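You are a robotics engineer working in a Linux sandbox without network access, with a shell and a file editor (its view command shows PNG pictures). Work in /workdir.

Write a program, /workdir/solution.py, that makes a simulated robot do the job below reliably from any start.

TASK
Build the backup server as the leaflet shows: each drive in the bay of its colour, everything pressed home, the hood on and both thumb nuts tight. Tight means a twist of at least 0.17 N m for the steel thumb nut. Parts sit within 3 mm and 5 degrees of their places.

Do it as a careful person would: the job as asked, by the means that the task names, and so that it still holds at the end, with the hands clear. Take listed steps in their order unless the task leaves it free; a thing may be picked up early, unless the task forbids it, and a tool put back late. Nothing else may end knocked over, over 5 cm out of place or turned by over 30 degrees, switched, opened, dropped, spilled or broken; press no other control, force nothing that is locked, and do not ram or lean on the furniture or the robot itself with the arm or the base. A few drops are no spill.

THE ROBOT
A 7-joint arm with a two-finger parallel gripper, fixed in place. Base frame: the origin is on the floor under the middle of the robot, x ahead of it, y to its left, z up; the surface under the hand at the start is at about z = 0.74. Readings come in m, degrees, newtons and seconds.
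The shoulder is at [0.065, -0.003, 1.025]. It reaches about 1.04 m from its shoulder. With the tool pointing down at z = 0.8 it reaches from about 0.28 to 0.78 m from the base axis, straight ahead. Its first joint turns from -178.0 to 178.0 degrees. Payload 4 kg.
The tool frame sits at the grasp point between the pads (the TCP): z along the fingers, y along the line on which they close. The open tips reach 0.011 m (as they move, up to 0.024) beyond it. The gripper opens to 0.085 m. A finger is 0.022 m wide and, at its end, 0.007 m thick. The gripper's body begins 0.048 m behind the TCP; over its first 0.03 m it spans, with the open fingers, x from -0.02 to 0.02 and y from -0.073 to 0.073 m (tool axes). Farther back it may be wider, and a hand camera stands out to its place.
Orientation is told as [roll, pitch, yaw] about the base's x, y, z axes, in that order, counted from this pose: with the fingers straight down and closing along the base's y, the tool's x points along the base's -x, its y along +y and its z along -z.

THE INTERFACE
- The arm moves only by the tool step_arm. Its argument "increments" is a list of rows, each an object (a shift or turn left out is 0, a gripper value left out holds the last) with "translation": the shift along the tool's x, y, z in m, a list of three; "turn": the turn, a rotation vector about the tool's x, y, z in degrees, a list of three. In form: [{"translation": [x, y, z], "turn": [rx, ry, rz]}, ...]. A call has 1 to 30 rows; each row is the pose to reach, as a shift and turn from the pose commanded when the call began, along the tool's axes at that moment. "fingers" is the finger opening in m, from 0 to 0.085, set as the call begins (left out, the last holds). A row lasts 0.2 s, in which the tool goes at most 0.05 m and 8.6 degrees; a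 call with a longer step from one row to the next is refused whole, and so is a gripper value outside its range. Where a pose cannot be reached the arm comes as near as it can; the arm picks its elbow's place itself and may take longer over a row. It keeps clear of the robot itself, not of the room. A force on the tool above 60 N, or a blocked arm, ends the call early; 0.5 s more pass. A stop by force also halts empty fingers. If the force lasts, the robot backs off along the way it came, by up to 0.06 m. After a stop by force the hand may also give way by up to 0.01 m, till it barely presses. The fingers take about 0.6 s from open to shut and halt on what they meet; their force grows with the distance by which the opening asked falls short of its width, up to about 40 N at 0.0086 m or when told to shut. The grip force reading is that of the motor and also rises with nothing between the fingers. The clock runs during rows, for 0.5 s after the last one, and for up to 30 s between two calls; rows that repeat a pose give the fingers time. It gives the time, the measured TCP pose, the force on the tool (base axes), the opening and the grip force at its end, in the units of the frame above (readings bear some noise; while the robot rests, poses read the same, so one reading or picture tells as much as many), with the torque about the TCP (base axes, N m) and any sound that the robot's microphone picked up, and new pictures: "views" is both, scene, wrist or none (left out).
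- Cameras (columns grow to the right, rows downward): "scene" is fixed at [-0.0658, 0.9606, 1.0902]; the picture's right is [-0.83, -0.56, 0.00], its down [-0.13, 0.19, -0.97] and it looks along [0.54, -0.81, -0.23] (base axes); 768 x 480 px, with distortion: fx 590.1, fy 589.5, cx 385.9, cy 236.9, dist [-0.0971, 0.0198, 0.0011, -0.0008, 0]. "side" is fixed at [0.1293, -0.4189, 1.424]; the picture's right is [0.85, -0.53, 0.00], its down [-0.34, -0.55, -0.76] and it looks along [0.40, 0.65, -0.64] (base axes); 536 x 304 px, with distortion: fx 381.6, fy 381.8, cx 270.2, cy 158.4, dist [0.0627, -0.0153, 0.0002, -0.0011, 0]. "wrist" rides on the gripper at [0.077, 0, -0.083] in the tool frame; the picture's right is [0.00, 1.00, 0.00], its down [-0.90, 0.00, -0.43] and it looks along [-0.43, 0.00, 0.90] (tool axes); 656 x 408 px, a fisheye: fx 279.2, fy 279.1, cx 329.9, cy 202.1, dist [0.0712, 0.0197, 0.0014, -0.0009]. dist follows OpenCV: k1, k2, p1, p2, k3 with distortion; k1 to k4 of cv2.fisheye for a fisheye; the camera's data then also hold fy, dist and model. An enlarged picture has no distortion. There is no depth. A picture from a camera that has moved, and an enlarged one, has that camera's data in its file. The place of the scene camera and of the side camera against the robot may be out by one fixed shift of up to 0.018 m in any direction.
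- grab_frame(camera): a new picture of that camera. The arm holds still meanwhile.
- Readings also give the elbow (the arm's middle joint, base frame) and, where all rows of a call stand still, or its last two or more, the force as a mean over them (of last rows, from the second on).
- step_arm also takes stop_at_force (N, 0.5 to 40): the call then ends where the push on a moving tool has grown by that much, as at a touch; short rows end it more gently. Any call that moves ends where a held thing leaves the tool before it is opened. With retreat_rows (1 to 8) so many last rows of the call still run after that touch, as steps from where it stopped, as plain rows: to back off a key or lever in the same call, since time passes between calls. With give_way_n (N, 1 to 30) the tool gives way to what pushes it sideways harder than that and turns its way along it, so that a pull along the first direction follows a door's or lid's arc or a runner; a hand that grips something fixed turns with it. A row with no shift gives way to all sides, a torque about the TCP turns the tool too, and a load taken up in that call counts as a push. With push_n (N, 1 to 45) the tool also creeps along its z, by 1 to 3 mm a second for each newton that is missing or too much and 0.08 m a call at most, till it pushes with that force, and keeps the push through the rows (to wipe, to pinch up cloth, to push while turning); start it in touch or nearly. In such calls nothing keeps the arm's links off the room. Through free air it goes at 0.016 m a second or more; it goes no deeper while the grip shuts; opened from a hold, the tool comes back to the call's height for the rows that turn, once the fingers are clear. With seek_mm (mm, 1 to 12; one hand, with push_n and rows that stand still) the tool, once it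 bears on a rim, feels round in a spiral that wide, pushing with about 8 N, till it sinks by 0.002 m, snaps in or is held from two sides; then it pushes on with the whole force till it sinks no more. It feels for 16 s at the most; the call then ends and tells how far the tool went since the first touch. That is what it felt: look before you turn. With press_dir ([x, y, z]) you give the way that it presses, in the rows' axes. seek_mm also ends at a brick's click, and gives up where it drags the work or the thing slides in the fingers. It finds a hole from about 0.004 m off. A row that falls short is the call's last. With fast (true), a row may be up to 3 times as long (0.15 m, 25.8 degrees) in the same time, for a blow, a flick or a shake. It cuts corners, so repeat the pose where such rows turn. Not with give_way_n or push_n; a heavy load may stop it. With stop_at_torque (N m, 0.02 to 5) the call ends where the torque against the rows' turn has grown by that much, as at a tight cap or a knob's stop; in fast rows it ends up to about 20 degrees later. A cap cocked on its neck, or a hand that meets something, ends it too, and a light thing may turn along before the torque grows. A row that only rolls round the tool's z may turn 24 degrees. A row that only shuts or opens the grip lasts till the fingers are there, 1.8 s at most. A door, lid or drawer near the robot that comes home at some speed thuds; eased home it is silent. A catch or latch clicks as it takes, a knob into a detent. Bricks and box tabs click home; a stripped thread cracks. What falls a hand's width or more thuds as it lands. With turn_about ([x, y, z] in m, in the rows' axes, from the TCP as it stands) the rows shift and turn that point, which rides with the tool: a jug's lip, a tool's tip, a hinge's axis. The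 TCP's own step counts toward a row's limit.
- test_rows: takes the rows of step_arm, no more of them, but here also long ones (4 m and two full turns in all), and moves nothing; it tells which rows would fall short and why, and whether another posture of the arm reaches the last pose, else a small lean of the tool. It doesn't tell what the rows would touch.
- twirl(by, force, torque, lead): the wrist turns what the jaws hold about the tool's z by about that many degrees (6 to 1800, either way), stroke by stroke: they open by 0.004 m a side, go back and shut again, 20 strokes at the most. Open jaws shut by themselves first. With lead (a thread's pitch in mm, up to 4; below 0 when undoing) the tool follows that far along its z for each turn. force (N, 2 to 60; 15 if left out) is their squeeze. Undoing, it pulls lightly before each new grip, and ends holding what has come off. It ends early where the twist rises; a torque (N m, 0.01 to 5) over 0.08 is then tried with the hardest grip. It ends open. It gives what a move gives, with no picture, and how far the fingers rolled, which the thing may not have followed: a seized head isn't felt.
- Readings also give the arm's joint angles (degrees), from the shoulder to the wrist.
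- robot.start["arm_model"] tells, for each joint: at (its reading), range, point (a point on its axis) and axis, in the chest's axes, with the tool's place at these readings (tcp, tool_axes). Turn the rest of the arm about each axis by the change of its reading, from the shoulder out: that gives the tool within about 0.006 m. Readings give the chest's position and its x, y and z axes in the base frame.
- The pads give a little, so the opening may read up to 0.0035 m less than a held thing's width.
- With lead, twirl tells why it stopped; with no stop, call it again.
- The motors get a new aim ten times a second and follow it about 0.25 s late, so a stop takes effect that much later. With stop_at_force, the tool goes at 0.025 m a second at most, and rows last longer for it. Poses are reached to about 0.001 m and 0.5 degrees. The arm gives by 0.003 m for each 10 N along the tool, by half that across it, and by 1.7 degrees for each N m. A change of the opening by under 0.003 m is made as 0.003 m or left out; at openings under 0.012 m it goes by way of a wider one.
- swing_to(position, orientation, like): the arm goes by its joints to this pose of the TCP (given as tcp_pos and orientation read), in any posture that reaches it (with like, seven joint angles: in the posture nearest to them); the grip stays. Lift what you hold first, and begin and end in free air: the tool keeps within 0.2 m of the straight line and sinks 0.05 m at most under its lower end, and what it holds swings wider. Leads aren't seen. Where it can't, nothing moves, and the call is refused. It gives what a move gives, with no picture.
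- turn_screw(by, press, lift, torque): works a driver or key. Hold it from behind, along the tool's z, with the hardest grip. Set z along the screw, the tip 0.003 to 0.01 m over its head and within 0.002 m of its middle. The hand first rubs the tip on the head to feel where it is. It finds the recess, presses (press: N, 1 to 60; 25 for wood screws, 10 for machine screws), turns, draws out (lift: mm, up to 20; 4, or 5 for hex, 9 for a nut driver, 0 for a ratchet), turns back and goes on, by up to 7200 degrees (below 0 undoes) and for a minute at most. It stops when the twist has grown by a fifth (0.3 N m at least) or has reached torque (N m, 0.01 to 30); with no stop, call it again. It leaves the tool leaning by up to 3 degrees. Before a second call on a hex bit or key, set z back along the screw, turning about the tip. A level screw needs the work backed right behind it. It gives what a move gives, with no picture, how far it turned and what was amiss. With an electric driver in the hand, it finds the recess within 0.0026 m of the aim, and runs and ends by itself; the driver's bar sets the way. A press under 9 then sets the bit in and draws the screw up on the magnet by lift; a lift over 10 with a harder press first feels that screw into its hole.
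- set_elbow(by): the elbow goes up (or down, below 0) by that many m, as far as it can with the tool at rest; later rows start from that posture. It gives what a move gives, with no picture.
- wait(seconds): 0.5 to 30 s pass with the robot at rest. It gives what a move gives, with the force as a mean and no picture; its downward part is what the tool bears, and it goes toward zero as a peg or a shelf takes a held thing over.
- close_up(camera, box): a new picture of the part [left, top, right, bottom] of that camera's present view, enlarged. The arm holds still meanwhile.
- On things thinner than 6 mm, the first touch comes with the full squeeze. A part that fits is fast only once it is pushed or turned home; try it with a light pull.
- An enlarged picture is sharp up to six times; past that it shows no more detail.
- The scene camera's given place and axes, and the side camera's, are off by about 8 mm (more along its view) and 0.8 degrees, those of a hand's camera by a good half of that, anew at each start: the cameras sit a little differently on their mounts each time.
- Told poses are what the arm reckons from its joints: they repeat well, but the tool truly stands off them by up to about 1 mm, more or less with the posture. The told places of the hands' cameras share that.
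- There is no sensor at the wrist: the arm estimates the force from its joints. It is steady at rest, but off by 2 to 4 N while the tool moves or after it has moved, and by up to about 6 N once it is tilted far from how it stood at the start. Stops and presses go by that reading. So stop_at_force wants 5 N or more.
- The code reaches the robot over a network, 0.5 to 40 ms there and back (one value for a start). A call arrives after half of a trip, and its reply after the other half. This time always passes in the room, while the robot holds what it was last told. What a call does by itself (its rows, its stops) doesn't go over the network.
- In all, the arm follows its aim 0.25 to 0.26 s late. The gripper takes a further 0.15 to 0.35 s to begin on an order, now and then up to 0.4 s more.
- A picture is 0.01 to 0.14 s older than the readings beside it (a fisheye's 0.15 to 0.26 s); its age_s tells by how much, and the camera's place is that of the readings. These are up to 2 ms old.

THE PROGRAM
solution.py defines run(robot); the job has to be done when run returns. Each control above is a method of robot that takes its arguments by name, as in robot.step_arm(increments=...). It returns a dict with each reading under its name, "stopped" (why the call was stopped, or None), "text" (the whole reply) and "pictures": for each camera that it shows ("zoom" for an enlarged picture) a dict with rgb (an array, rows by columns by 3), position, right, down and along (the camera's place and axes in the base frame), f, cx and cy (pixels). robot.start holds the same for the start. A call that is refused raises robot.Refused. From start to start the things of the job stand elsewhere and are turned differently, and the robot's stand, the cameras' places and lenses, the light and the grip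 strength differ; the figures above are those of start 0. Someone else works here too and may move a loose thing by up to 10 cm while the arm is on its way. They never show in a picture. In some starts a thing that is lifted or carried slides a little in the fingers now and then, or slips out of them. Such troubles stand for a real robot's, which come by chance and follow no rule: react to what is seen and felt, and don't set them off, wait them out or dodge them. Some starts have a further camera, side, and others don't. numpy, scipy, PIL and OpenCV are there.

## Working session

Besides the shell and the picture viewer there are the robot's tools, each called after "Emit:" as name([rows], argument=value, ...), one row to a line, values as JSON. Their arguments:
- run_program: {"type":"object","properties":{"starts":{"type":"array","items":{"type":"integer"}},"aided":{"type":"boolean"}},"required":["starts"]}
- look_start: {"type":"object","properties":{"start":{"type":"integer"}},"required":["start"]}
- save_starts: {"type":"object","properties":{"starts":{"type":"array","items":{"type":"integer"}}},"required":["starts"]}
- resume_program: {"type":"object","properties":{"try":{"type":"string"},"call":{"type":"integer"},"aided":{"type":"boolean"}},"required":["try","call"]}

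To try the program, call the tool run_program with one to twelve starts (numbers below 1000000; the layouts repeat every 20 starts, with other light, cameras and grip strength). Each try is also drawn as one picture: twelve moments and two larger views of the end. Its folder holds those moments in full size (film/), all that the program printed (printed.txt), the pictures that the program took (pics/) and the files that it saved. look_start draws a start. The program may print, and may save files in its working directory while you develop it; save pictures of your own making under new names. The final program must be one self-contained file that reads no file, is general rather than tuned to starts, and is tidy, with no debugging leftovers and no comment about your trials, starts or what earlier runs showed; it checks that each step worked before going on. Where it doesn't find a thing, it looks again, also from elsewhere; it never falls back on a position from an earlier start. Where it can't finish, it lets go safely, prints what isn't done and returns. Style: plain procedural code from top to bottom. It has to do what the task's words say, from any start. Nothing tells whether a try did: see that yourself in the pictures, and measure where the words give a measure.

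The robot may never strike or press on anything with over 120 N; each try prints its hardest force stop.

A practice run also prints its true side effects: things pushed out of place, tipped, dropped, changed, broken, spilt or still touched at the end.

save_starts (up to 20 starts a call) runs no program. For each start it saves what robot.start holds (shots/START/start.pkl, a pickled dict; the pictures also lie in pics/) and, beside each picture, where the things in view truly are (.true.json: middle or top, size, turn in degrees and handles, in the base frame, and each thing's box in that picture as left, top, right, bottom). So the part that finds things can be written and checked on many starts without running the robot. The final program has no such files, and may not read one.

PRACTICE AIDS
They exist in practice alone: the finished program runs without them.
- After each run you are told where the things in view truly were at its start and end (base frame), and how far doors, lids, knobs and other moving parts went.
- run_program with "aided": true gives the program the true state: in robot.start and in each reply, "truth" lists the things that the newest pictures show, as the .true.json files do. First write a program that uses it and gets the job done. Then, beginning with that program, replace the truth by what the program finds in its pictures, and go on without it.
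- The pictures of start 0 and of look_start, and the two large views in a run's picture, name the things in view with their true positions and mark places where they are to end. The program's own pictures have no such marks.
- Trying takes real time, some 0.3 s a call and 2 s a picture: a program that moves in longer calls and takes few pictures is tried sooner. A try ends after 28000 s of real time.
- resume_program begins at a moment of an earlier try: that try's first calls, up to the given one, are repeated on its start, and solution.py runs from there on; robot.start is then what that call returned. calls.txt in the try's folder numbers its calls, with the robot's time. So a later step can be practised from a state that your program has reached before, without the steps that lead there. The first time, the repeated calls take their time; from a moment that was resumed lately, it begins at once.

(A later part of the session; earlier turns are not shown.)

View /workdir/v/a.png

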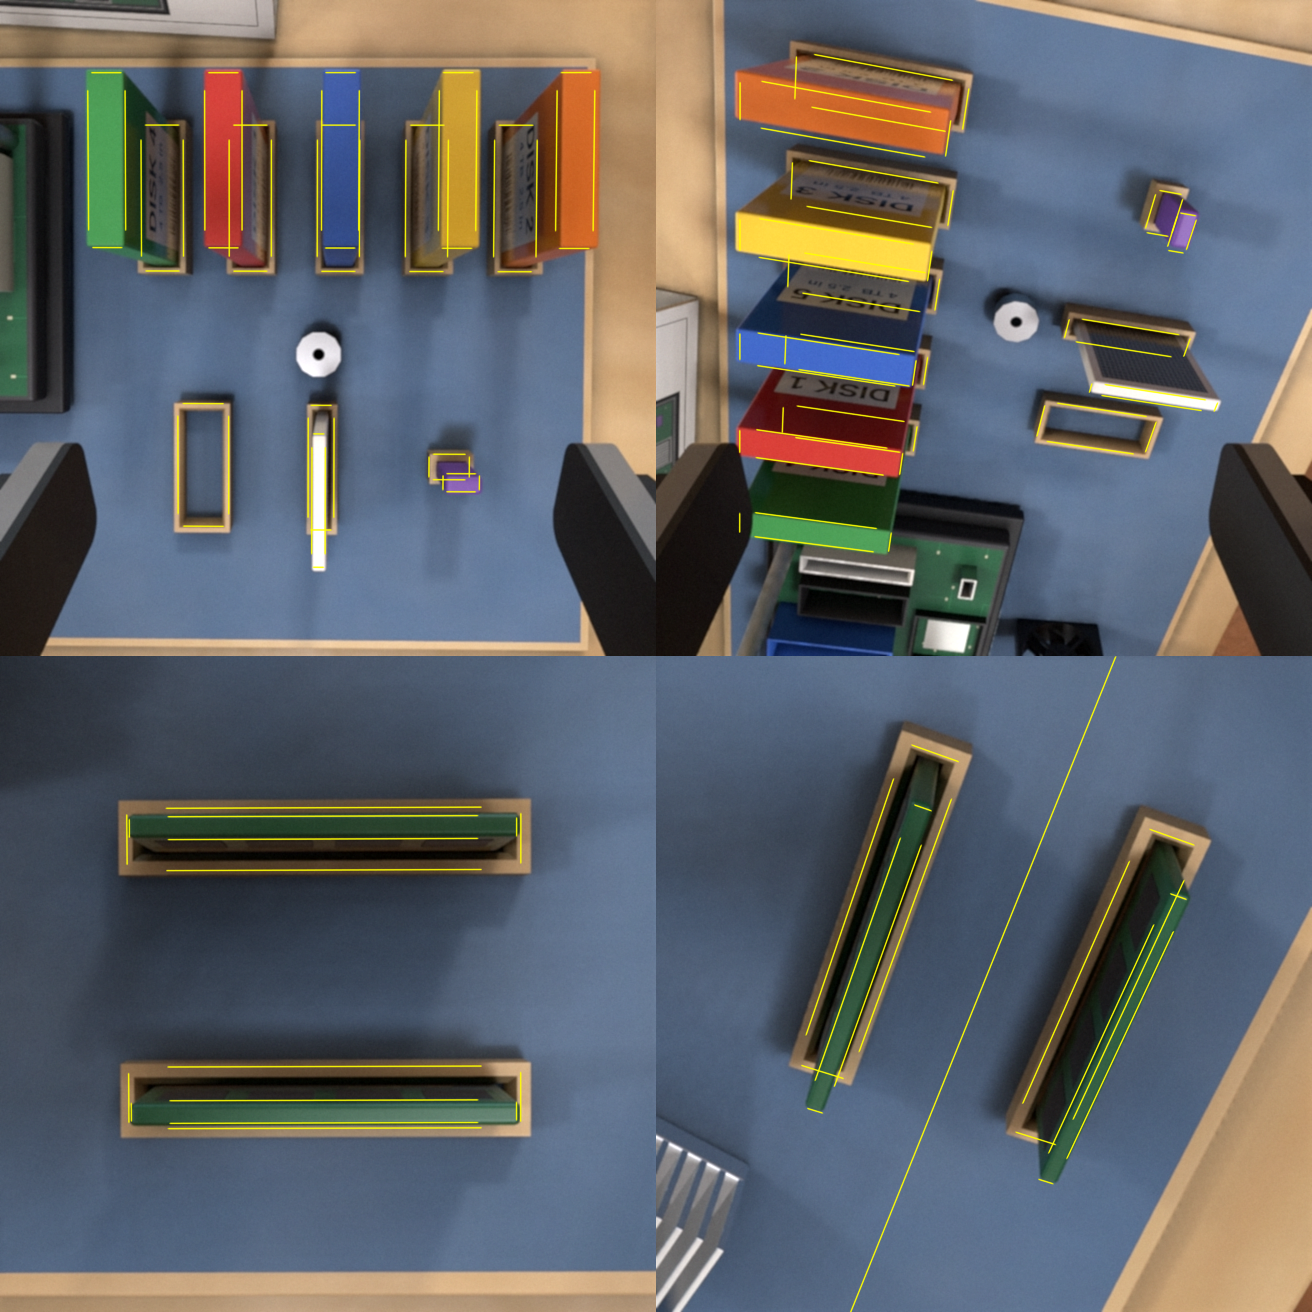

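```bash
cd /workdir; ls; ls dev runs shots; cat dev/lib.py; cat dev/vis.py
```

```text
dev
pics
runs
shots
solution.py
start0
tab.py
v
dev:
e1.py
lib.py
m1.py
m2.py
m3.py
m4.py
m5.py
mont.py
vis.py

runs:
002_start0
003_start0
004_start0
005_start16
006_start0
007_start0
008_start0
009_start0
010_start0
011_start0
012_start0
013_start0
014_start0
015_start0

shots:
0
1
10
11
12
13
14
15
16
17
18
19
2
3
4
5
6
7
8
9
import numpy as np, cv2, pickle
from scipy.spatial.transform import Rotation as Rot
R0 = np.diag([-1.0, 1.0, -1.0])
S = {}
def rot_of(o): return Rot.from_euler('xyz', o, degrees=True).as_matrix() @ R0
def down(yaw=0, pitch=0, roll=0): return Rot.from_euler('xyz', [roll, pitch, yaw], degrees=True).as_matrix() @ R0
def init(robot):
    S['r'] = robot; S['last'] = robot.start
    S['p'] = np.array(robot.start['tcp_pos']); S['R'] = rot_of(robot.start['orientation'])
def move(p=None, R=None, step=0.045, turn=8.0, hold=0, **kw):
    p0, Ra = S['p'], S['R']
    p = p0 if p is None else np.array(p, float); R = Ra if R is None else R
    d = Ra.T @ (p - p0); w = Rot.from_matrix(Ra.T @ R).as_rotvec(degrees=True)
    n = max(1, int(np.ceil(max(np.linalg.norm(d) / step, np.linalg.norm(w) / turn))))
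    if n + hold > 30:
        move(p0 + (p - p0) / 2, Ra @ Rot.from_rotvec(w / 2, degrees=True).as_matrix(), step, turn, **kw)
        if S['last']['stopped']: return S['last']
        return move(p, R, step, turn, hold, **kw)
    rows = [{'translation': (d * k / n).tolist(), 'turn': (w * k / n).tolist()} for k in range(1, n + 1)]
    rows += [rows[-1]] * hold
    r = S['r'].step_arm(increments=rows, **kw); S['last'] = r
    if r['stopped'] or np.linalg.norm(np.array(r['tcp_pos'])-p)>0.004 or 'short' in r['text']:
        pass
        S['p'] = np.array(r['tcp_pos']); S['R'] = rot_of(r['orientation'])
    else: S['p'], S['R'] = p, R
    return r
def show(r, tag=''):
    print(tag, r['clock'], r['tcp_pos'], r['orientation'], 'F', r['contact_force'], 'T', r['torque'], 'w', r['grip_width'], r['gripper_force'], 'stop', r['stopped'])
CAM_P=np.array([0.077,0,-0.083]); CAM_A=np.array([-0.43,0,0.9028])
def ori_of(R): return Rot.from_matrix(R@R0.T).as_euler('xyz',degrees=True).tolist()
def sync():
    r=S['last']; S['p']=np.array(r['tcp_pos']); S['R']=rot_of(r['orientation'])
def swing(p,R):
    az=np.degrees(np.arctan2(p[1],p[0]-0.06)); yaw=ori_of(R)[2]
    r=S['r'].swing_to(position=list(map(float,p)),orientation=ori_of(R),like=[float(az),20,0,90,0,70,float((yaw-az)%360-180)])
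    S['last']=r; S['p']=np.array(p,float); S['R']=R
    return r
def campose(tgt,dist,R):
    return np.array(tgt)-R@CAM_A*dist-R@CAM_P
def tilt(yaw,lean=0,az=0):
    # tool z leans outward (toward azimuth az) by lean
    a=np.radians(az)
    return Rot.from_rotvec(np.array([np.sin(a),-np.cos(a),0])*lean,degrees=True).as_matrix()@down(yaw)
def zoom(half,c=(330,202)):
    return S['r'].close_up(camera='wrist', box=[c[0]-half,c[1]-half,c[0]+half,c[1]+half])['pictures']['zoom']
KNOWN=('clock','tcp_pos','orientation','contact_force','torque','grip_width','gripper_force','joint angles','elbow','chest','joints allow')
def extra(r): return [l for l in r['text'].split('\n') if not l.startswith(KNOWN)]
def show(r, tag=''):
    print(tag, r['clock'], r['tcp_pos'], r['orientation'], 'F', r['contact_force'], 'T', r['torque'], 'w', r['grip_width'], r['gripper_force'], r['stopped'] or '', extra(r) or '')
def tip(w): return 0.011+np.sqrt(0.0575**2-(w/2-0.0055)**2)-0.044
def fingers(w,n=1): return move(hold=n-1,fingers=w)
def truth(name):
    r=S['r'].grab_frame(camera='wrist')
    return [t for t in r['truth'] if name in t['name']]
def pt(name):
    for t in truth(name): print('   TRUE',t['name'],t['centre'],t['yaw'],t['tilt'])
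import builtins
_log=open('log.txt','a')
def print(*a): builtins.print(*a,file=_log,flush=True)
def show(r, tag=''):
    print(tag, r['clock'], r['tcp_pos'], r['orientation'], 'F', r['contact_force'], 'w', r['grip_width'], r['gripper_force'], (r['stopped'] or '')[:90], [e for e in extra(r) if not e.startswith(('mean force','stopped','stops so'))] or '')
def press(n,rows=10,**kw):
    d=S['R'].T@[0,0,-1]
    r=S['r'].step_arm(increments=[{}]*rows,push_n=n,press_dir=d.tolist(),**kw); S['last']=r; return r
import numpy as np, cv2, pickle, json, glob
from scipy.spatial.transform import Rotation as Rot
from scipy.optimize import least_squares
def loadpic(f):
    d=json.load(open(f[:-4]+'.json')); d={k:(np.array(v) if isinstance(v,list) else v) for k,v in d.items()}
    d['rgb']=cv2.imread(f)[:,:,::-1].copy(); return d
def campose(pic,cal):
    Rc=np.array([pic['right'],pic['down'],pic['along']]).T
    return pic['position']+Rc@cal[:3], Rc@Rot.from_rotvec(cal[3:6]).as_matrix()
def project(pic,cal,P):
    p,R=campose(pic,cal); q=(np.asarray(P)-p)@R
    return pic['f']*q[...,:2]/q[...,2:]+[pic['cx'],pic['cy']]
def backproject(pic,cal,uv,z):
    p,R=campose(pic,cal); d=R@np.array([(uv[0]-pic['cx'])/pic['f'],(uv[1]-pic['cy'])/pic['f'],1]); return p+d*(z-p[2])/d[2]
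def triang(obs,cal):
    A=np.zeros((3,3));b=np.zeros(3)
    for pic,uv in obs:
        p,R=campose(pic,cal); d=R@np.array([(uv[0]-pic['cx'])/pic['f'],(uv[1]-pic['cy'])/pic['f'],1]); d/=np.linalg.norm(d)
        M=np.eye(3)-np.outer(d,d); A+=M; b+=M@p
    return np.linalg.solve(A,b)
def rect(cx,cy,lx,ly,z,n=2):
    c=np.array([[-1,-1],[1,-1],[1,1],[-1,1],[-1,-1]])*[lx/2,ly/2]+[cx,cy]
    E=[]
    for a,b in zip(c[:-1],c[1:]):
        for k in range(n):
            t0,t1=0.1+0.8*k/n,0.1+0.8*(k+1)/n
            E.append([[*(a+(b-a)*t0),z],[*(a+(b-a)*t1),z]])
    return E
def measure(pic,uv,r):
    if 'img' not in pic: pic['img']=cv2.GaussianBlur(np.sqrt(pic['rgb'].astype(np.float32)+4)*16,(0,0),0.7)
    a,b=uv[:,0],uv[:,1]; t=b-a; L=np.linalg.norm(t,axis=1,keepdims=True); n=np.c_[-t[:,1],t[:,0]]/L
    s=np.linspace(0,1,12); o=np.arange(-r-1,r+1.01,0.5)
    P=a[:,None,None]+t[:,None,None]*s[None,:,None,None]+n[:,None,None]*o[None,None,:,None]
    H,W=pic['img'].shape[:2]
    ok=((P>=1)&(P<[W-2,H-2])).all(axis=(1,2,3))
    Q=P.reshape(-1,len(o),2).astype(np.float32)
    v=cv2.remap(pic['img'],Q,None,cv2.INTER_LINEAR).reshape(len(a),len(s),len(o),3).mean(1)
    g=np.linalg.norm(v[:,2:]-v[:,:-2],axis=2); o=o[1:-1]
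    pk=(g[:,1:-1]>=g[:,:-2])&(g[:,1:-1]>g[:,2:])
    sc=g[:,1:-1]*pk*np.exp(-0.5*(o[1:-1]/(0.6*r))**2)
    k=sc.argmax(1)+1; i=np.arange(len(a))
    g0,g1,g2=g[i,k-1],g[i,k],g[i,k+1]
    off=o[k]+0.5*0.5*(g0-g2)/np.minimum(g0-2*g1+g2,-1e-6)
    w=ok*(sc.max(1)>0)*np.clip((g1-2)/8,0,1)
    return (a+b)/2+n*np.clip(off,-r,r)[:,None], w
def linedist(uv,m):
    t=uv[:,1]-uv[:,0]; n=np.c_[-t[:,1],t[:,0]]/np.linalg.norm(t,axis=1,keepdims=True)
    return ((m-uv[:,0])*n).sum(1)
def draw(pic,uv,sc=2,col=(0,255,255),im=None):
    if im is None: im=cv2.resize(np.clip(pic['rgb'][:,:,::-1]*1.5,0,255).astype(np.uint8),None,fx=sc,fy=sc,interpolation=cv2.INTER_CUBIC)
    for a,b in uv:
        cv2.line(im,tuple(((a+.5)*sc*16-8).astype(int)),tuple(((b+.5)*sc*16-8).astype(int)),col,1,cv2.LINE_AA,4)
    return im
```

```bash
cd /workdir; cat dev/m2.py; cat tab.py; cat dev/mont.py; ls shots/0 shots/0/pics; cat shots/0/pics/000_scene.true.json | head -c 3000
```

```text
import sys; sys.path.insert(0,'dev')
from vis import *
from mont import mont
P=[loadpic(f) for f in sorted(glob.glob('runs/006_start0/pics/*zoom.png'))[:10]]
B=np.array([.51,.23,.748])
par={'red':[28.5,99.3,78.5,22,58,2.2],'orange':[28.5,65.7,78.5,22,58,2.2],'yellow':[28.5,32.2,78.5,22,58,2.2],'green':[28.5,-1.3,78.5,22,58,2.2],'blue':[28.5,-35,78.5,22,58,2.2],
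'memn':[-58.7,52.3,12,76,37,2.2],'memf':[-31.5,52.3,12,76,37,2.2],'filter':[18.5,-102.7,68,14.3,48.6,2.2],'usb':[-51,-92,9.7,17.2,41,1.5],'cpu':[-45.5,-31,29.3,29.3,30,0],'sock':[-45.5,-31,47.6,47.6,33,2.2],'fan':[18.6,-71.5,67,27.5,48,2.2]}
names=list(par)
def edges(X):
    E=[]
    for n,(cx,cy,lx,ly,z,w) in zip(names,X):
        E+=rect(cx,cy,lx,ly,z)
        if n!='cpu': E+=rect(cx,cy,lx-2*w,ly-2*w,z)
    return np.array(E)/1000+B
x=np.r_[-3.5e-05,3.2e-03,-6e-04,3.6e-04,-2.2e-03,1.4e-03,np.array(list(par.values())).ravel(),np.zeros(30)]
N=len(names)*6
for r in [3,2,2,1.5]:
    E=edges(x[6:6+N].reshape(-1,6))
    M=[measure(p,project(p,x[:6],E+x[6+N+3*i:9+N+3*i]/1000),r) for i,p in enumerate(P)]
    def res(x):
        E=edges(x[6:6+N].reshape(-1,6))
        return np.concatenate([linedist(project(p,x[:6],E+x[6+N+3*i:9+N+3*i]/1000),m)*w for i,(p,(m,w)) in enumerate(zip(P,M))]+[x[:3]/.004*.3,x[3:6]/.008*.3,x[6+N:]*.6,x[6:6+N]*1e-5])
    s=least_squares(res,x,loss='cauchy',f_scale=0.4,x_scale='jac',max_nfev=15); x=s.x
    print(np.round(x[:6]*1000,2),np.median(np.abs(s.fun[s.fun!=0])))
for n,X in zip(names,x[6:6+N].reshape(-1,6)): print(n,np.round(X,2))
print(np.round(x[6+N:].reshape(-1,3),2))
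E=edges(x[6:6+N].reshape(-1,6))
cv2.imwrite('v/a.png',draw(P[4],project(P[4],x[:6],E+x[6+N+12:9+N+12]/1000),2))
import json,glob,pickle
import numpy as np
for s in range(20):
    d=pickle.load(open(f'shots/{s}/start.pkl','rb'))
    print('== start',s,d['tcp_pos'],d['orientation'],list(d['pictures'].keys()), np.round(d['pictures']['scene']['position'],2), d['chest position'], d['joint angles'])
    seen={}
    for f in sorted(glob.glob(f'shots/{s}/pics/*.true.json')):
        for t in json.load(open(f))['things']:
            k=(t['name'],tuple(t.get('centre',[0])))
            seen[k]=t
    b=[t for t in seen.values() if t['name']=='red disk drive'][0]
    o=np.array([b['centre'][0]-.035,b['centre'][1]+.227,0])
    print('  base',np.round(o,3),b.get('yaw'), b['centre'][2])
    out=[]
    for t in sorted(seen.values(),key=lambda t:t['name']):
        if 'centre' not in t or 'yaw' not in t: out.append(t['name']); continue
        out.append('%s(%d,%d,%d|%d)'%(t['name'].replace(' disk drive','').replace('steel thumb ','').replace(' module',''),*np.round((np.array(t['centre'])-o)*1000),t['yaw']))
    print('   ',' '.join(out))
import sys,cv2,numpy as np
def mont(out,files,cols=2,w=None):
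    ims=[cv2.imread(f) if isinstance(f,str) else f for f in files]
    if w: ims=[cv2.resize(i,(w,int(i.shape[0]*w/i.shape[1])),interpolation=cv2.INTER_AREA if w<i.shape[1] else cv2.INTER_CUBIC) for i in ims]
    H=max(i.shape[0] for i in ims);W=max(i.shape[1] for i in ims)
    rows=(len(ims)+cols-1)//cols
    M=np.zeros((rows*H,cols*W,3),np.uint8)
    for k,i in enumerate(ims):
        M[k//cols*H:k//cols*H+i.shape[0],k%cols*W:k%cols*W+i.shape[1]]=i
    cv2.imwrite(out,M)
if __name__=='__main__':
    mont(sys.argv[1],sys.argv[4:],int(sys.argv[2]),int(sys.argv[3]) or None)
shots/0:
pics
start.pkl

shots/0/pics:
000_scene.json
000_scene.png
000_scene.true.json
000_side.json
000_side.png
000_side.true.json
000_wrist.json
000_wrist.png
000_wrist.true.json
{"time_s": 0.0, "things": [{"name": "cooling fan", "centre": [0.382, 0.218, 0.778], "size": [0.02, 0.06, 0.06], "yaw": -86.0, "tilt": 0, "foot_top_z": [0.748, 0.808], "box": [400, 286, 442, 332]}, {"name": "dust filter", "centre": [0.4, -0.035, 0.785], "size": [0.006, 0.06, 0.075], "yaw": -90.0, "tilt": 0, "foot_top_z": [0.748, 0.823], "box": [467, 245, 498, 282]}, {"name": "clear server hood", "centre": [0.53, 0.513, 0.825], "size": [0.244, 0.154, 0.154], "yaw": -90.0, "tilt": 0, "foot_top_z": [0.748, 0.902], "box": [76, 246, 312, 425]}, {"name": "memory module", "centre": [0.385, 0.45, 0.763], "size": [0.068, 0.004, 0.03], "yaw": -90.0, "tilt": 0, "foot_top_z": [0.748, 0.778], "box": [300, 350, 339, 386]}, {"name": "memory module", "centre": [0.335, 0.45, 0.763], "size": [0.068, 0.004, 0.03], "yaw": -90.0, "tilt": 0, "foot_top_z": [0.748, 0.778], "box": [333, 359, 371, 398]}, {"name": "heat sink", "centre": [0.417, 0.537, 0.764], "size": [0.04, 0.04, 0.032], "yaw": -14.0, "tilt": 0, "foot_top_z": [0.748, 0.78], "box": [226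, 364, 275, 412]}, {"name": "boot stick", "centre": [0.4, -0.105, 0.77], "size": [0.018, 0.009, 0.044], "yaw": -90.0, "tilt": 0, "foot_top_z": [0.748, 0.792], "box": [497, 255, 501, 273]}, {"name": "red disk drive", "centre": [0.545, 0.003, 0.798], "size": [0.015, 0.07, 0.1], "yaw": -90.0, "tilt": 0, "foot_top_z": [0.748, 0.848], "box": [391, 226, 425, 273]}, {"name": "orange disk drive", "centre": [0.545, -0.138, 0.798], "size": [0.015, 0.07, 0.1], "yaw": -90.0, "tilt": 0, "foot_top_z": [0.748, 0.848], "box": [428, 216, 459, 258]}, {"name": "yellow disk drive", "centre": [0.545, -0.091, 0.798], "size": [0.015, 0.07, 0.1], "yaw": -90.0, "tilt": 0, "foot_top_z": [0.748, 0.848], "box": [416, 219, 449, 263]}, {"name": "green disk drive", "centre": [0.545, 0.05, 0.798], "size": [0.015, 0.07, 0.1], "yaw": -90.0, "tilt": 0, "foot_top_z": [0.748, 0.848], "box": [377, 230, 412, 279]}, {"name": "blue disk drive", "centre": [0.545, -0.044, 0.798], "size": [0.015, 0.07, 0.1], "yaw": -90.0, "tilt": 0, "foot_top_z": [0.748, 0.848], "box": [404, 222, 437, 268]}, {"name": "steel thumb nut", "centre": [0.394, 0.276, 0.755], "size": [0.024, 0.024, 0.015], "yaw": -66.0, "tilt": 0, "foot_top_z": [0.748, 0.763], "box": [385, 324, 401, 338]}, {"name": "steel thumb nut", "centre": [0.462, -0.033, 0.755], "size": [0.024, 0.024, 0.015], "yaw": -135.0, "tilt": 0, "foot_top_z": [0.748, 0.763], "box": [447, 271, 459, 281]}, {"name": "blue work board", "centre": [0.46, 0.23, 0.753], "size": [0.83, 0.33, 0.026], "yaw": -90.0, "tilt": 0, "foot_top_z": [0.74, 0.766], "box": [71, 255, 560, 488]}, {"name": "server base", "centre": [0.51, 0.23, 0.823], "size": [0.252, 0.162, 0.15], "yaw": -90.0, "tilt": 0, "foot_top_z": [0.748, 0.898], "box": [261, 210, 425, 345]}]}
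```

```bash
cd /workdir; python3 tab.py; ls runs/006_start0/pics runs/011_start0/pics runs/004_start0/pics; cat dev/e1.py
```

```text
== start 0 [0.2645, 0.3763, 1.0043] [0.0, 0.0, 0.0] ['scene', 'wrist', 'side'] [-0.07  0.96  1.09] [-0.0001, 0.0001, 1.0248] [60.0, 18.6, -1.7, 91.9, 0.6, 69.5, 118.1]
  base [0.51 0.23 0.  ] -90.0 0.798
    blue(35,-274,798|-90) blue work board(-50,0,753|-90) boot stick(-110,-335,770|-90) clear server hood(20,283,825|-90) cooling fan(-128,-12,778|-86) dust filter(-110,-265,785|-90) green(35,-180,798|-90) heat sink(-93,307,764|-14) memory(-125,220,763|-90) memory(-175,220,763|-90) orange(35,-368,798|-90) red(35,-227,798|-90) server base(0,0,823|-90) nut(-116,46,755|-66) nut(-48,-263,755|-135) yellow(35,-321,798|-90)
== start 1 [0.4557, -0.0638, 1.0621] [0.0, 0.0, 0.0] ['scene', 'wrist', 'side'] [ 0.02 -0.55  1.11] [0.0001, -0.0001, 1.0248] [118.4, -45.2, 78.7, 90.5, 44.6, 97.6, 143.3]
  base [0.61 0.13 0.  ] -90.0 0.798
    blue(35,-274,798|-90) blue work board(-50,0,753|-90) boot stick(-110,-335,770|-90) clear server hood(20,283,825|-90) cooling fan(-46,-216,778|-34) dust filter(-110,-265,785|-90) green(35,-180,798|-90) heat sink(-104,334,764|-64) memory(-125,220,763|-90) memory(-175,220,763|-90) orange(35,-368,798|-90) red(35,-227,798|-90) server base(0,0,823|-90) nut(-226,-20,749|-41) nut(-168,-95,755|100) yellow(35,-321,798|-90)
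== start 2 [0.4353, -0.1467, 1.0612] [0.0, 0.0, -0.1] ['scene', 'wrist', 'side'] [-0.18 -0.7   1.27] [-0.0001, -0.0001, 1.0248] [-2.8, 13.4, 24.1, 89.3, -5.5, 78.6, -152.6]
  base [0.56 0.28 0.  ] -90.0 0.798
    blue(35,-274,798|-90) boot stick(-110,-335,770|-90) clear server hood(20,283,825|-90) cooling fan(-161,-148,778|4) dust filter(-110,-265,785|-90) duster green(35,-180,798|-90) heat sink(-140,330,764|-90) memory(-125,220,763|-90) memory(-175,220,763|-90) orange(35,-368,798|-90) red(35,-227,798|-90) nut(-213,88,755|28) nut(-45,-228,755|37) yellow(35,-321,798|-90)
== start 3 [0.3955, 0.1593, 1.0525] [-0.1, 0.0, -0.1] ['scene', 'wrist', 'side'] [ 0.16 -0.54  1.15] [-0.0001, -0.0, 1.0248] [-9.8, 13.3, -43.8, 94.1, 9.5, 76.4, 144.5]
  base [0.56 0.23 0.  ] -90.0 0.798
    blue(35,-274,798|-90) blue work board(-50,0,753|-90) boot stick(-110,-335,770|-90) clear server hood(55,316,825|-175) cooling fan(-158,-108,778|36) dust filter(-110,-265,785|-90) green(35,-180,798|-90) heat sink(-133,294,764|-101) memory(-125,220,763|-90) memory(-175,220,763|-90) orange(35,-368,798|-90) red(35,-227,798|-90) server base(0,0,823|-90) nut(-230,135,747|-170) nut(-114,-29,755|-43) yellow(35,-321,798|-90)
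== start 4 [0.4522, 0.0825, 1.0643] [0.0, 0.0, 0.0] ['scene', 'wrist', 'side'] [ 0.16 -0.52  1.11] [-0.0, -0.0, 1.0249] [-32.3, 24.3, -65.5, 87.1, 22.2, 82.8, 145.9]
  base [0.56 0.28 0.  ] -90.0 0.798
    blue(35,-274,798|-90) blue work board(-50,0,753|-90) boot stick(-110,-335,770|-90) clear server hood(20,283,825|-90) cooling fan(-171,-108,778|161) dust filter(-110,-265,785|-90) green(35,-180,798|-90) heat sink(-104,323,764|-101) memory(-125,220,763|-90) memory(-175,220,763|-90) orange(35,-368,798|-90) red(35,-227,798|-90) server base(0,0,823|-90) nut(-228,254,747|-25) nut(-53,-219,755|44) yellow(35,-321,798|-90)
== start 5 [0.3288, 0.3367, 1.109] [0.1, 0.0, 0.0] ['scene', 'wrist', 'side'] [ 0.09 -0.73  1.37] [0.0001, -0.0001, 1.0248] [58.6, 15.9, 10.4, 76.2, -2.9, 88.1, 131.5]
  base [0.56 0.33 0.  ] -90.0 0.798
    blue(35,-274,798|-90) blue work board(-50,0,753|-90) boot stick(-110,-335,770|-90) clear server hood(20,283,825|-90) cooling fan(-55,-162,778|83) dust filter(-110,-265,785|-90) green(35,-180,798|-90) heat sink(-137,120,764|75) memory(-125,220,763|-90) memory(-175,220,763|-90) orange(35,-368,798|-90) red(35,-227,798|-90) server base(0,0,823|-90) nut(-225,-53,749|149) nut(-149,-82,755|38) yellow(35,-321,798|-90)
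== start 6 [0.4598, -0.0067, 1.0973] [0.1, 0.0, -0.1] ['scene', 'wrist', 'side'] [-0.01  0.96  1.15] [-0.0001, 0.0, 1.0248] [-47.4, 26.0, -72.7, 82.0, 24.8, 89.7, 156.3]
  base [0.61 0.23 0.  ] -90.0 0.798
    blue(35,-274,798|-90) blue work board(-50,0,753|-90) boot stick(-110,-335,770|-90) clear server hood(-26,308,825|88) cooling fan(-150,-137,778|164) dust filter(-110,-265,785|-90) green(35,-180,798|-90) heat sink(-140,330,764|-90) memory(-125,220,763|-90) memory(-175,220,763|-90) orange(35,-368,798|-90) red(35,-227,798|-90) server base(0,0,823|-90) nut(-226,-43,749|154) nut(-168,-1,755|-80) yellow(35,-321,798|-90)
== start 7 [0.4554, 0.0646, 1.1019] [0.0, 0.0, 0.1] ['scene', 'wrist', 'side'] [-0.05 -0.4   1.18] [0.0001, 0.0001, 1.0247] [-33.0, 21.6, -62.3, 81.3, 19.1, 88.4, 152.0]
  base [0.51 0.28 0.  ] -90.0 0.798
    blue(35,-274,798|-90) blue work board(-50,0,753|-90) boot stick(-110,-335,770|-90) clear server hood(20,283,825|-90) cooling fan(-171,-183,778|28) dust filter(-110,-265,785|-90) green(35,-180,798|-90) heat sink(-118,304,764|50) memory(-125,220,763|-90) memory(-175,220,763|-90) orange(35,-368,798|-90) red(35,-227,798|-90) server base(0,0,823|-90) nut(-198,-5,755|158) nut(-177,-112,755|-143) yellow(35,-321,798|-90)
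== start 8 [0.2115, 0.4082, 1.0438] [0.0, -0.1, -0.1] ['scene', 'wrist', 'side'] [-0.04 -0.78  1.38] [-0.0001, 0.0001, 1.0248] [67.7, 18.0, -2.5, 85.3, 0.9, 76.7, 109.6]
  base [0.56 0.23 0.  ] -90.0 0.798
    blue(35,-274,798|-90) boot stick(-110,-335,770|-90) clear server hood(20,283,825|-90) cooling fan(-174,-48,778|-154) dust filter(-110,-265,785|-90) green(35,-180,798|-90) heat sink(-119,291,764|12) memory(-125,220,763|-90) memory(-175,220,763|-90) orange(35,-368,798|-90) red(35,-227,798|-90) nut(-202,302,755|-109) nut(-54,-159,755|-42) yellow(35,-321,798|-90)
== start 9 [0.2256, 0.4005, 1.0871] [0.0, 0.0, 0.0] ['scene', 'wrist', 'side'] [ 0.03 -0.4   1.12] [0.0002, 0.0001, 1.025] [65.4, 16.7, -2.7, 79.0, 0.8, 84.3, 111.9]
  base [0.71 0.28 0.  ] -90.0 0.798
    blue(35,-274,798|-90) boot stick(-110,-335,770|-90) clear server hood(30,330,825|-175) cooling fan(-127,-108,778|-163) dust filter(-110,-265,785|-90) green(35,-180,798|-90) heat sink(-140,330,764|-90) memory(-125,220,763|-90) memory(-175,220,763|-90) orange(35,-368,798|-90) red(35,-227,798|-90) nut(-190,12,755|51) nut(-60,-229,755|-36) yellow(35,-321,798|-90)
== start 10 [0.4621, -0.0445, 1.0688] [0.0, -0.1, -0.1] ['scene', 'wrist', 'side'] [ 0.2  -0.65  1.15] [-0.0001, 0.0002, 1.025] [121.0, -42.1, 82.2, 88.9, 41.9, 95.9, 143.9]
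  base [0.66 0.13 0.  ] -90.0 0.798
    blue(35,-274,798|-90) blue work board(-50,0,753|-90) boot stick(-110,-335,770|-90) clear server hood(20,283,825|-90) cooling fan(-123,-235,778|-84) dust filter(-110,-265,785|-90) green(35,-180,798|-90) heat sink(-128,139,764|-91) memory(-125,220,763|-90) memory(-175,220,763|-90) orange(35,-368,798|-90) red(35,-227,798|-90) server base(0,0,823|-90) nut(-225,-117,749|-121) nut(-153,-14,755|143) yellow(35,-321,798|-90)
== start 11 [0.4541, -0.0744, 1.0817] [0.0, 0.0, 0.0] ['scene', 'wrist', 'side'] [ 0.06 -0.89  1.33] [0.0003, -0.0001, 1.0249] [6.1, 12.4, 21.7, 86.4, -4.6, 82.0, -164.2]
  base [0.66 0.13 0.  ] -90.0 0.798
    blue(35,-274,798|-90) blue work board(-50,0,753|-90) boot stick(-110,-335,770|-90) clear server hood(20,283,825|-90) cooling fan(-110,-200,778|-90) dust filter(-110,-265,785|-90) green(35,-180,798|-90) heat sink(-141,297,764|113) memory(-125,220,763|-90) memory(-175,220,763|-90) orange(35,-368,798|-90) red(35,-227,798|-90) server base(0,0,823|-90) nut(-230,78,751|100) nut(-138,-69,755|89) yellow(35,-321,798|-90)
== start 12 [0.375, 0.2663, 1.0781] [0.0, 0.0, 0.0] ['scene', 'wrist', 'side'] [-0.14  1.2   1.31] [-0.0001, -0.0001, 1.0249] [28.6, 14.8, -15.3, 84.0, 3.9, 81.8, 136.0]
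  base [0.56 0.18 0.  ] -90.0 0.798
    blue(35,-274,798|-90) blue work board(-50,0,753|-90) boot stick(-110,-335,770|-90) clear server hood(20,283,825|-90) cooling fan(-163,-160,778|175) dust filter(-110,-265,785|-90) green(35,-180,798|-90) heat sink(-125,315,764|48) memory(-125,220,763|-90) memory(-175,220,763|-90) orange(35,-368,798|-90) red(35,-227,798|-90) server base(0,0,823|-90) nut(-225,111,749|2) nut(-118,-79,755|-109) yellow(35,-321,798|-90)
== start 13 [0.4581, 0.0406, 1.0414] [0.0, 0.0, -0.1] ['scene', 'wrist', 'side'] [ 0.3  -0.57  1.23] [-0.0, 0.0002, 1.0249] [-37.7, 24.7, -63.7, 90.6, 22.4, 78.8, 151.6]
  base [0.56 0.23 0.  ] -90.0 0.798
    blue(35,-274,798|-90) blue work board(-50,0,753|-90) boot stick(-110,-335,770|-90) clear server hood(20,283,825|-90) cooling fan(-150,-24,778|-61) dust filter(-110,-265,785|-90) green(35,-180,798|-90) heat sink(-155,98,764|-135) memory(-125,220,763|-90) memory(-175,220,763|-90) orange(35,-368,798|-90) red(35,-227,798|-90) server base(0,0,823|-90) nut(-225,-11,749|135) nut(-166,-149,755|8) yellow(35,-321,798|-90)
== start 14 [0.4171, 0.3112, 1.0006] [0.0, 0.0, 0.0] ['scene', 'wrist', 'side'] [ 0.08 -0.83  1.2 ] [-0.0002, -0.0001, 1.0248] [35.3, 24.9, -8.5, 83.3, 3.7, 72.0, 135.8]
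  base [0.66 0.23 0.  ] -90.0 0.798
    blue(35,-274,798|-90) blue work board(-50,0,753|-90) boot stick(-110,-335,770|-90) clear server hood(20,283,825|-90) cooling fan(-131,-229,778|94) dust filter(-110,-265,785|-90) green(35,-180,798|-90) heat sink(-122,308,764|37) memory(-125,220,763|-90) memory(-175,220,763|-90) orange(35,-368,798|-90) red(35,-227,798|-90) server base(0,0,823|-90) nut(-195,111,755|-151) nut(-169,-92,755|82) yellow(35,-321,798|-90)
== start 15 [0.3977, -0.2307, 1.109] [0.0, 0.0, -0.1] ['scene', 'wrist', 'side'] [ 0.18 -0.64  1.14] [-0.0, -0.0001, 1.0248] [-11.8, 13.6, 30.3, 80.7, -6.8, 87.5, -138.4]
  base [0.61 0.13 0.  ] -90.0 0.798
    blue(35,-274,798|-90) boot stick(-110,-335,770|-90) clear server hood(20,283,825|-90) cooling fan(-110,-200,778|-90) dust filter(-110,-265,785|-90) green(35,-180,798|-90) heat sink(-99,332,764|45) memory(-125,220,763|-90) memory(-175,220,763|-90) orange(35,-368,798|-90) red(35,-227,798|-90) nut(-208,97,755|38) nut(-135,-123,755|-31) yellow(35,-321,798|-90)
== start 16 [0.2911, 0.3558, 1.0491] [-0.1, 0.0, 0.0] ['scene', 'wrist', 'side'] [-0.08  1.05  1.17] [-0.0, -0.0001, 1.0248] [56.3, 16.3, -0.8, 86.5, 0.3, 77.2, 122.9]
  base [0.51 0.33 0.  ] -90.0 0.798
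    blue(35,-274,798|-90) blue work board(-50,0,753|-90) boot stick(-110,-335,770|-90) clear server hood(67,337,825|166) cooling fan(-123,-40,778|42) dust filter(-110,-265,785|-90) green(35,-180,798|-90) heat sink(-156,302,764|-80) memory(-125,220,763|-90) memory(-175,220,763|-90) orange(35,-368,798|-90) red(35,-227,798|-90) server base(0,0,823|-90) nut(-223,45,751|-65) nut(-179,-195,755|-62) yellow(35,-321,798|-90)
== start 17 [0.4468, 0.1093, 1.0317] [0.0, 0.0, 0.0] ['scene', 'wrist', 'side'] [ 0.11 -0.46  1.26] [-0.0001, 0.0, 1.0247] [-27.2, 25.2, -63.0, 91.7, 23.0, 77.3, 141.3]
  base [0.56 0.28 0.  ] -90.0 0.798
    blue(35,-274,798|-90) blue work board(-50,0,753|-90) boot stick(-110,-335,770|-90) clear server hood(20,283,825|-90) cooling fan(-40,-213,778|171) dust filter(-110,-265,785|-90) green(35,-180,798|-90) heat sink(-139,144,764|137) memory(-125,220,763|-90) memory(-175,220,763|-90) orange(35,-368,798|-90) red(35,-227,798|-90) server base(0,0,823|-90) nut(-225,-6,749|-50) nut(-172,-119,755|-132) yellow(35,-321,798|-90)
== start 18 [0.4822, -0.027, 1.0744] [0.0, -0.1, -0.1] ['scene', 'wrist', 'side'] [ 0.22 -0.85  1.38] [0.0001, -0.0, 1.0248] [127.2, -45.0, 81.6, 84.7, 45.3, 99.5, 140.6]
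  base [0.66 0.23 0.  ] -90.0 0.798
    blue(35,-274,798|-90) blue work board(-50,0,753|-90) boot stick(-110,-335,770|-90) clear server hood(20,283,825|-90) cooling fan(-145,-103,778|-123) dust filter(-110,-265,785|-90) green(35,-180,798|-90) heat sink(-123,313,764|-124) memory(-125,220,763|-90) memory(-175,220,763|-90) orange(35,-368,798|-90) red(35,-227,798|-90) server base(0,0,823|-90) nut(-185,-1,755|-138) nut(-125,7,755|176) yellow(35,-321,798|-90)
== start 19 [0.4458, -0.1655, 1.1016] [0.0, 0.0, 0.0] ['scene', 'wrist', 'side'] [0.13 1.06 1.25] [0.0001, 0.0, 1.0249] [-2.3, 15.2, 28.8, 80.0, -7.2, 86.7, -149.3]
  base [0.61 0.33 0.  ] -90.0 0.798
    blue(35,-274,798|-90) boot stick(-110,-335,770|-90) clear server hood(20,283,825|-90) cooling fan(-147,-91,778|-100) dust filter(-110,-265,785|-90) green(35,-180,798|-90) heat sink(-140,330,764|-90) memory(-125,220,763|-90) memory(-175,220,763|-90) orange(35,-368,798|-90) red(35,-227,798|-90) nut(-115,55,755|-79) nut(-75,-171,755|179) yellow(35,-321,798|-90)
runs/004_start0/pics:
000_scene.json
000_scene.png
000_side.json
000_side.png
000_wrist.json
000_wrist.png
002_wrist.json
002_wrist.png
003_zoom.json
003_zoom.png
006_zoom.json
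006_zoom.png
008_zoom.json
008_zoom.png
010_zoom.json
010_zoom.png
012_zoom.json
012_zoom.png
017_zoom.json
017_zoom.png
019_zoom.json
019_zoom.png
022_zoom.json
022_zoom.png
024_zoom.json
024_zoom.png
028_zoom.json
028_zoom.png
030_zoom.json
030_zoom.png
032_zoom.json
032_zoom.png

runs/006_start0/pics:
000_scene.json
000_scene.png
000_side.json
000_side.png
000_wrist.json
000_wrist.png
004_zoom.json
004_zoom.png
006_zoom.json
006_zoom.png
009_zoom.json
009_zoom.png
013_zoom.json
013_zoom.png
017_zoom.json
017_zoom.png
019_zoom.json
019_zoom.png
022_zoom.json
022_zoom.png
024_zoom.json
024_zoom.png
027_zoom.json
027_zoom.png
029_zoom.json
029_zoom.png
031_zoom.json
031_zoom.png
032_wrist.json
032_wrist.png
034_zoom.json
034_zoom.png
036_zoom.json
036_zoom.png

runs/011_start0/pics:
000_scene.json
000_scene.png
000_side.json
000_side.png
000_wrist.json
000_wrist.png
004_zoom.json
004_zoom.png
007_zoom.json
007_zoom.png
009_zoom.json
009_zoom.png
013_zoom.json
013_zoom.png
016_zoom.json
016_zoom.png
019_zoom.json
019_zoom.png
022_zoom.json
022_zoom.png
024_zoom.json
024_zoom.png
028_zoom.json
028_zoom.png
031_zoom.json
031_zoom.png
B=np.array([0.51,0.23,0.748])
def press(n,rows=10,**kw):
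    d=S['R'].T@[0,0,-1]
    r=S['r'].step_arm(increments=[{}]*rows,push_n=n,press_dir=d.tolist(),**kw); S['last']=r; return r
def job(name,src,dst,Rs,R,w,depth,openw,rise,err=(0,0,0),seek=None,hi=1.04,n=40,**kw):
    offs=-Rs[:,2]*tip(w)+[0,0,-depth]
    off=-R[:,2]*tip(w)+[0,0,-depth]
    src=np.array(src); dst=np.array(dst)
    move([*S['p'][:2],hi]); move([*(src+offs)[:2],hi],Rs,fingers=openw)
    move(src+offs+[0,0,0.03]); move(src+offs,step=0.015,hold=1)
    show(fingers(0.0),name+' shut')
    show(move(S['p']+[0,0,0.03],step=0.01),'lift')
    show(move([*S['p'][:2],hi]),'up'); zoom(110,(330,210))
    show(move([*(dst+off)[:2],hi],R),'over'); show(move(dst+off+err+[0,0,rise+0.008],hold=2),'above'); zoom(150,(330,200))
    print('goal',np.round(dst+off,4))
    show(move(dst+off+err-[0,0,0.005],step=0.004,stop_at_force=6),'touch')
    if seek: show(press(n,seek_mm=seek),'seek')
    show(press(n,**kw),'press')
    pt(name)
    show(press(2,give_way_n=2),'relax'); sync()
    if 'nut' in name: return
    show(fingers(w+0.008),'open')
    sync(); move(S['p']+[0,0,0.06]); pt(name)


def st(**kw):
    r=S['r'].step_arm(**kw); S['last']=r; return r
def nut(r): print('      ',r['torque'],[(t['centre'],t['yaw'],t['tilt']) for t in r['truth'] if 'nut' in t['name'] and t['centre'][2]>.8])

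def run(robot):
    init(robot)
    swing([0.45,0.3,1.08],down(200))
    def look(T,d,yaw,lean,az,half):
        R=tilt(yaw,lean,az); r=move(campose(T,d,R),R,hold=1); zoom(half)
    for T in ([0.448,0.336,0.898],[0.572,0.124,0.898]):
        look(T,0.2,180,25,0,55); look(T,0.2,90,0,0,55); look(T,0.2,180,0,0,55); look(T,0.2,270,0,0,55)
    move([0.45,0.3,1.08],down(230))
    job('hood',[0.53,0.513,0.902],B+[0,0,0.170],tilt(270,30,90),tilt(270,30,90),0.016,0.013,0.04,0.016,hi=1.08,n=40,give_way_n=2)
    move(S['p']+[0,0,0.05]); move([0.4,0.2,1.05],down(180))
    job('nut',[0.462,-0.033,0.763],B+[-0.062,0.106,0.158],down(180),down(180),0.024,0.011,0.04,0.008,n=8,hi=1.0,give_way_n=2,seek=3)
    for k in range(5):
        r=robot.twirl(by=1800,force=15,torque=0.25,lead=1.0); S['last']=r; show(r,'twirl'); print(r['text'][-400:]); pt('nut')
        if r['stopped']: break
```

View /workdir/start0/pics/000_scene.png

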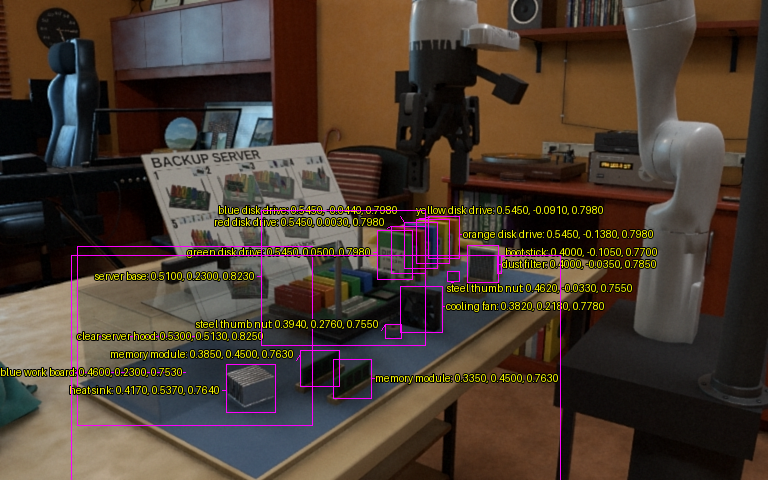

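```bash
cd /workdir; python3 dev/mont.py v/a.png 4 480 $(ls runs/004_start0/pics/*zoom.png | head -12); python3 dev/mont.py v/b.png 4 480 $(ls runs/011_start0/pics/*zoom.png | head -12)
```

```text
(no output)
```

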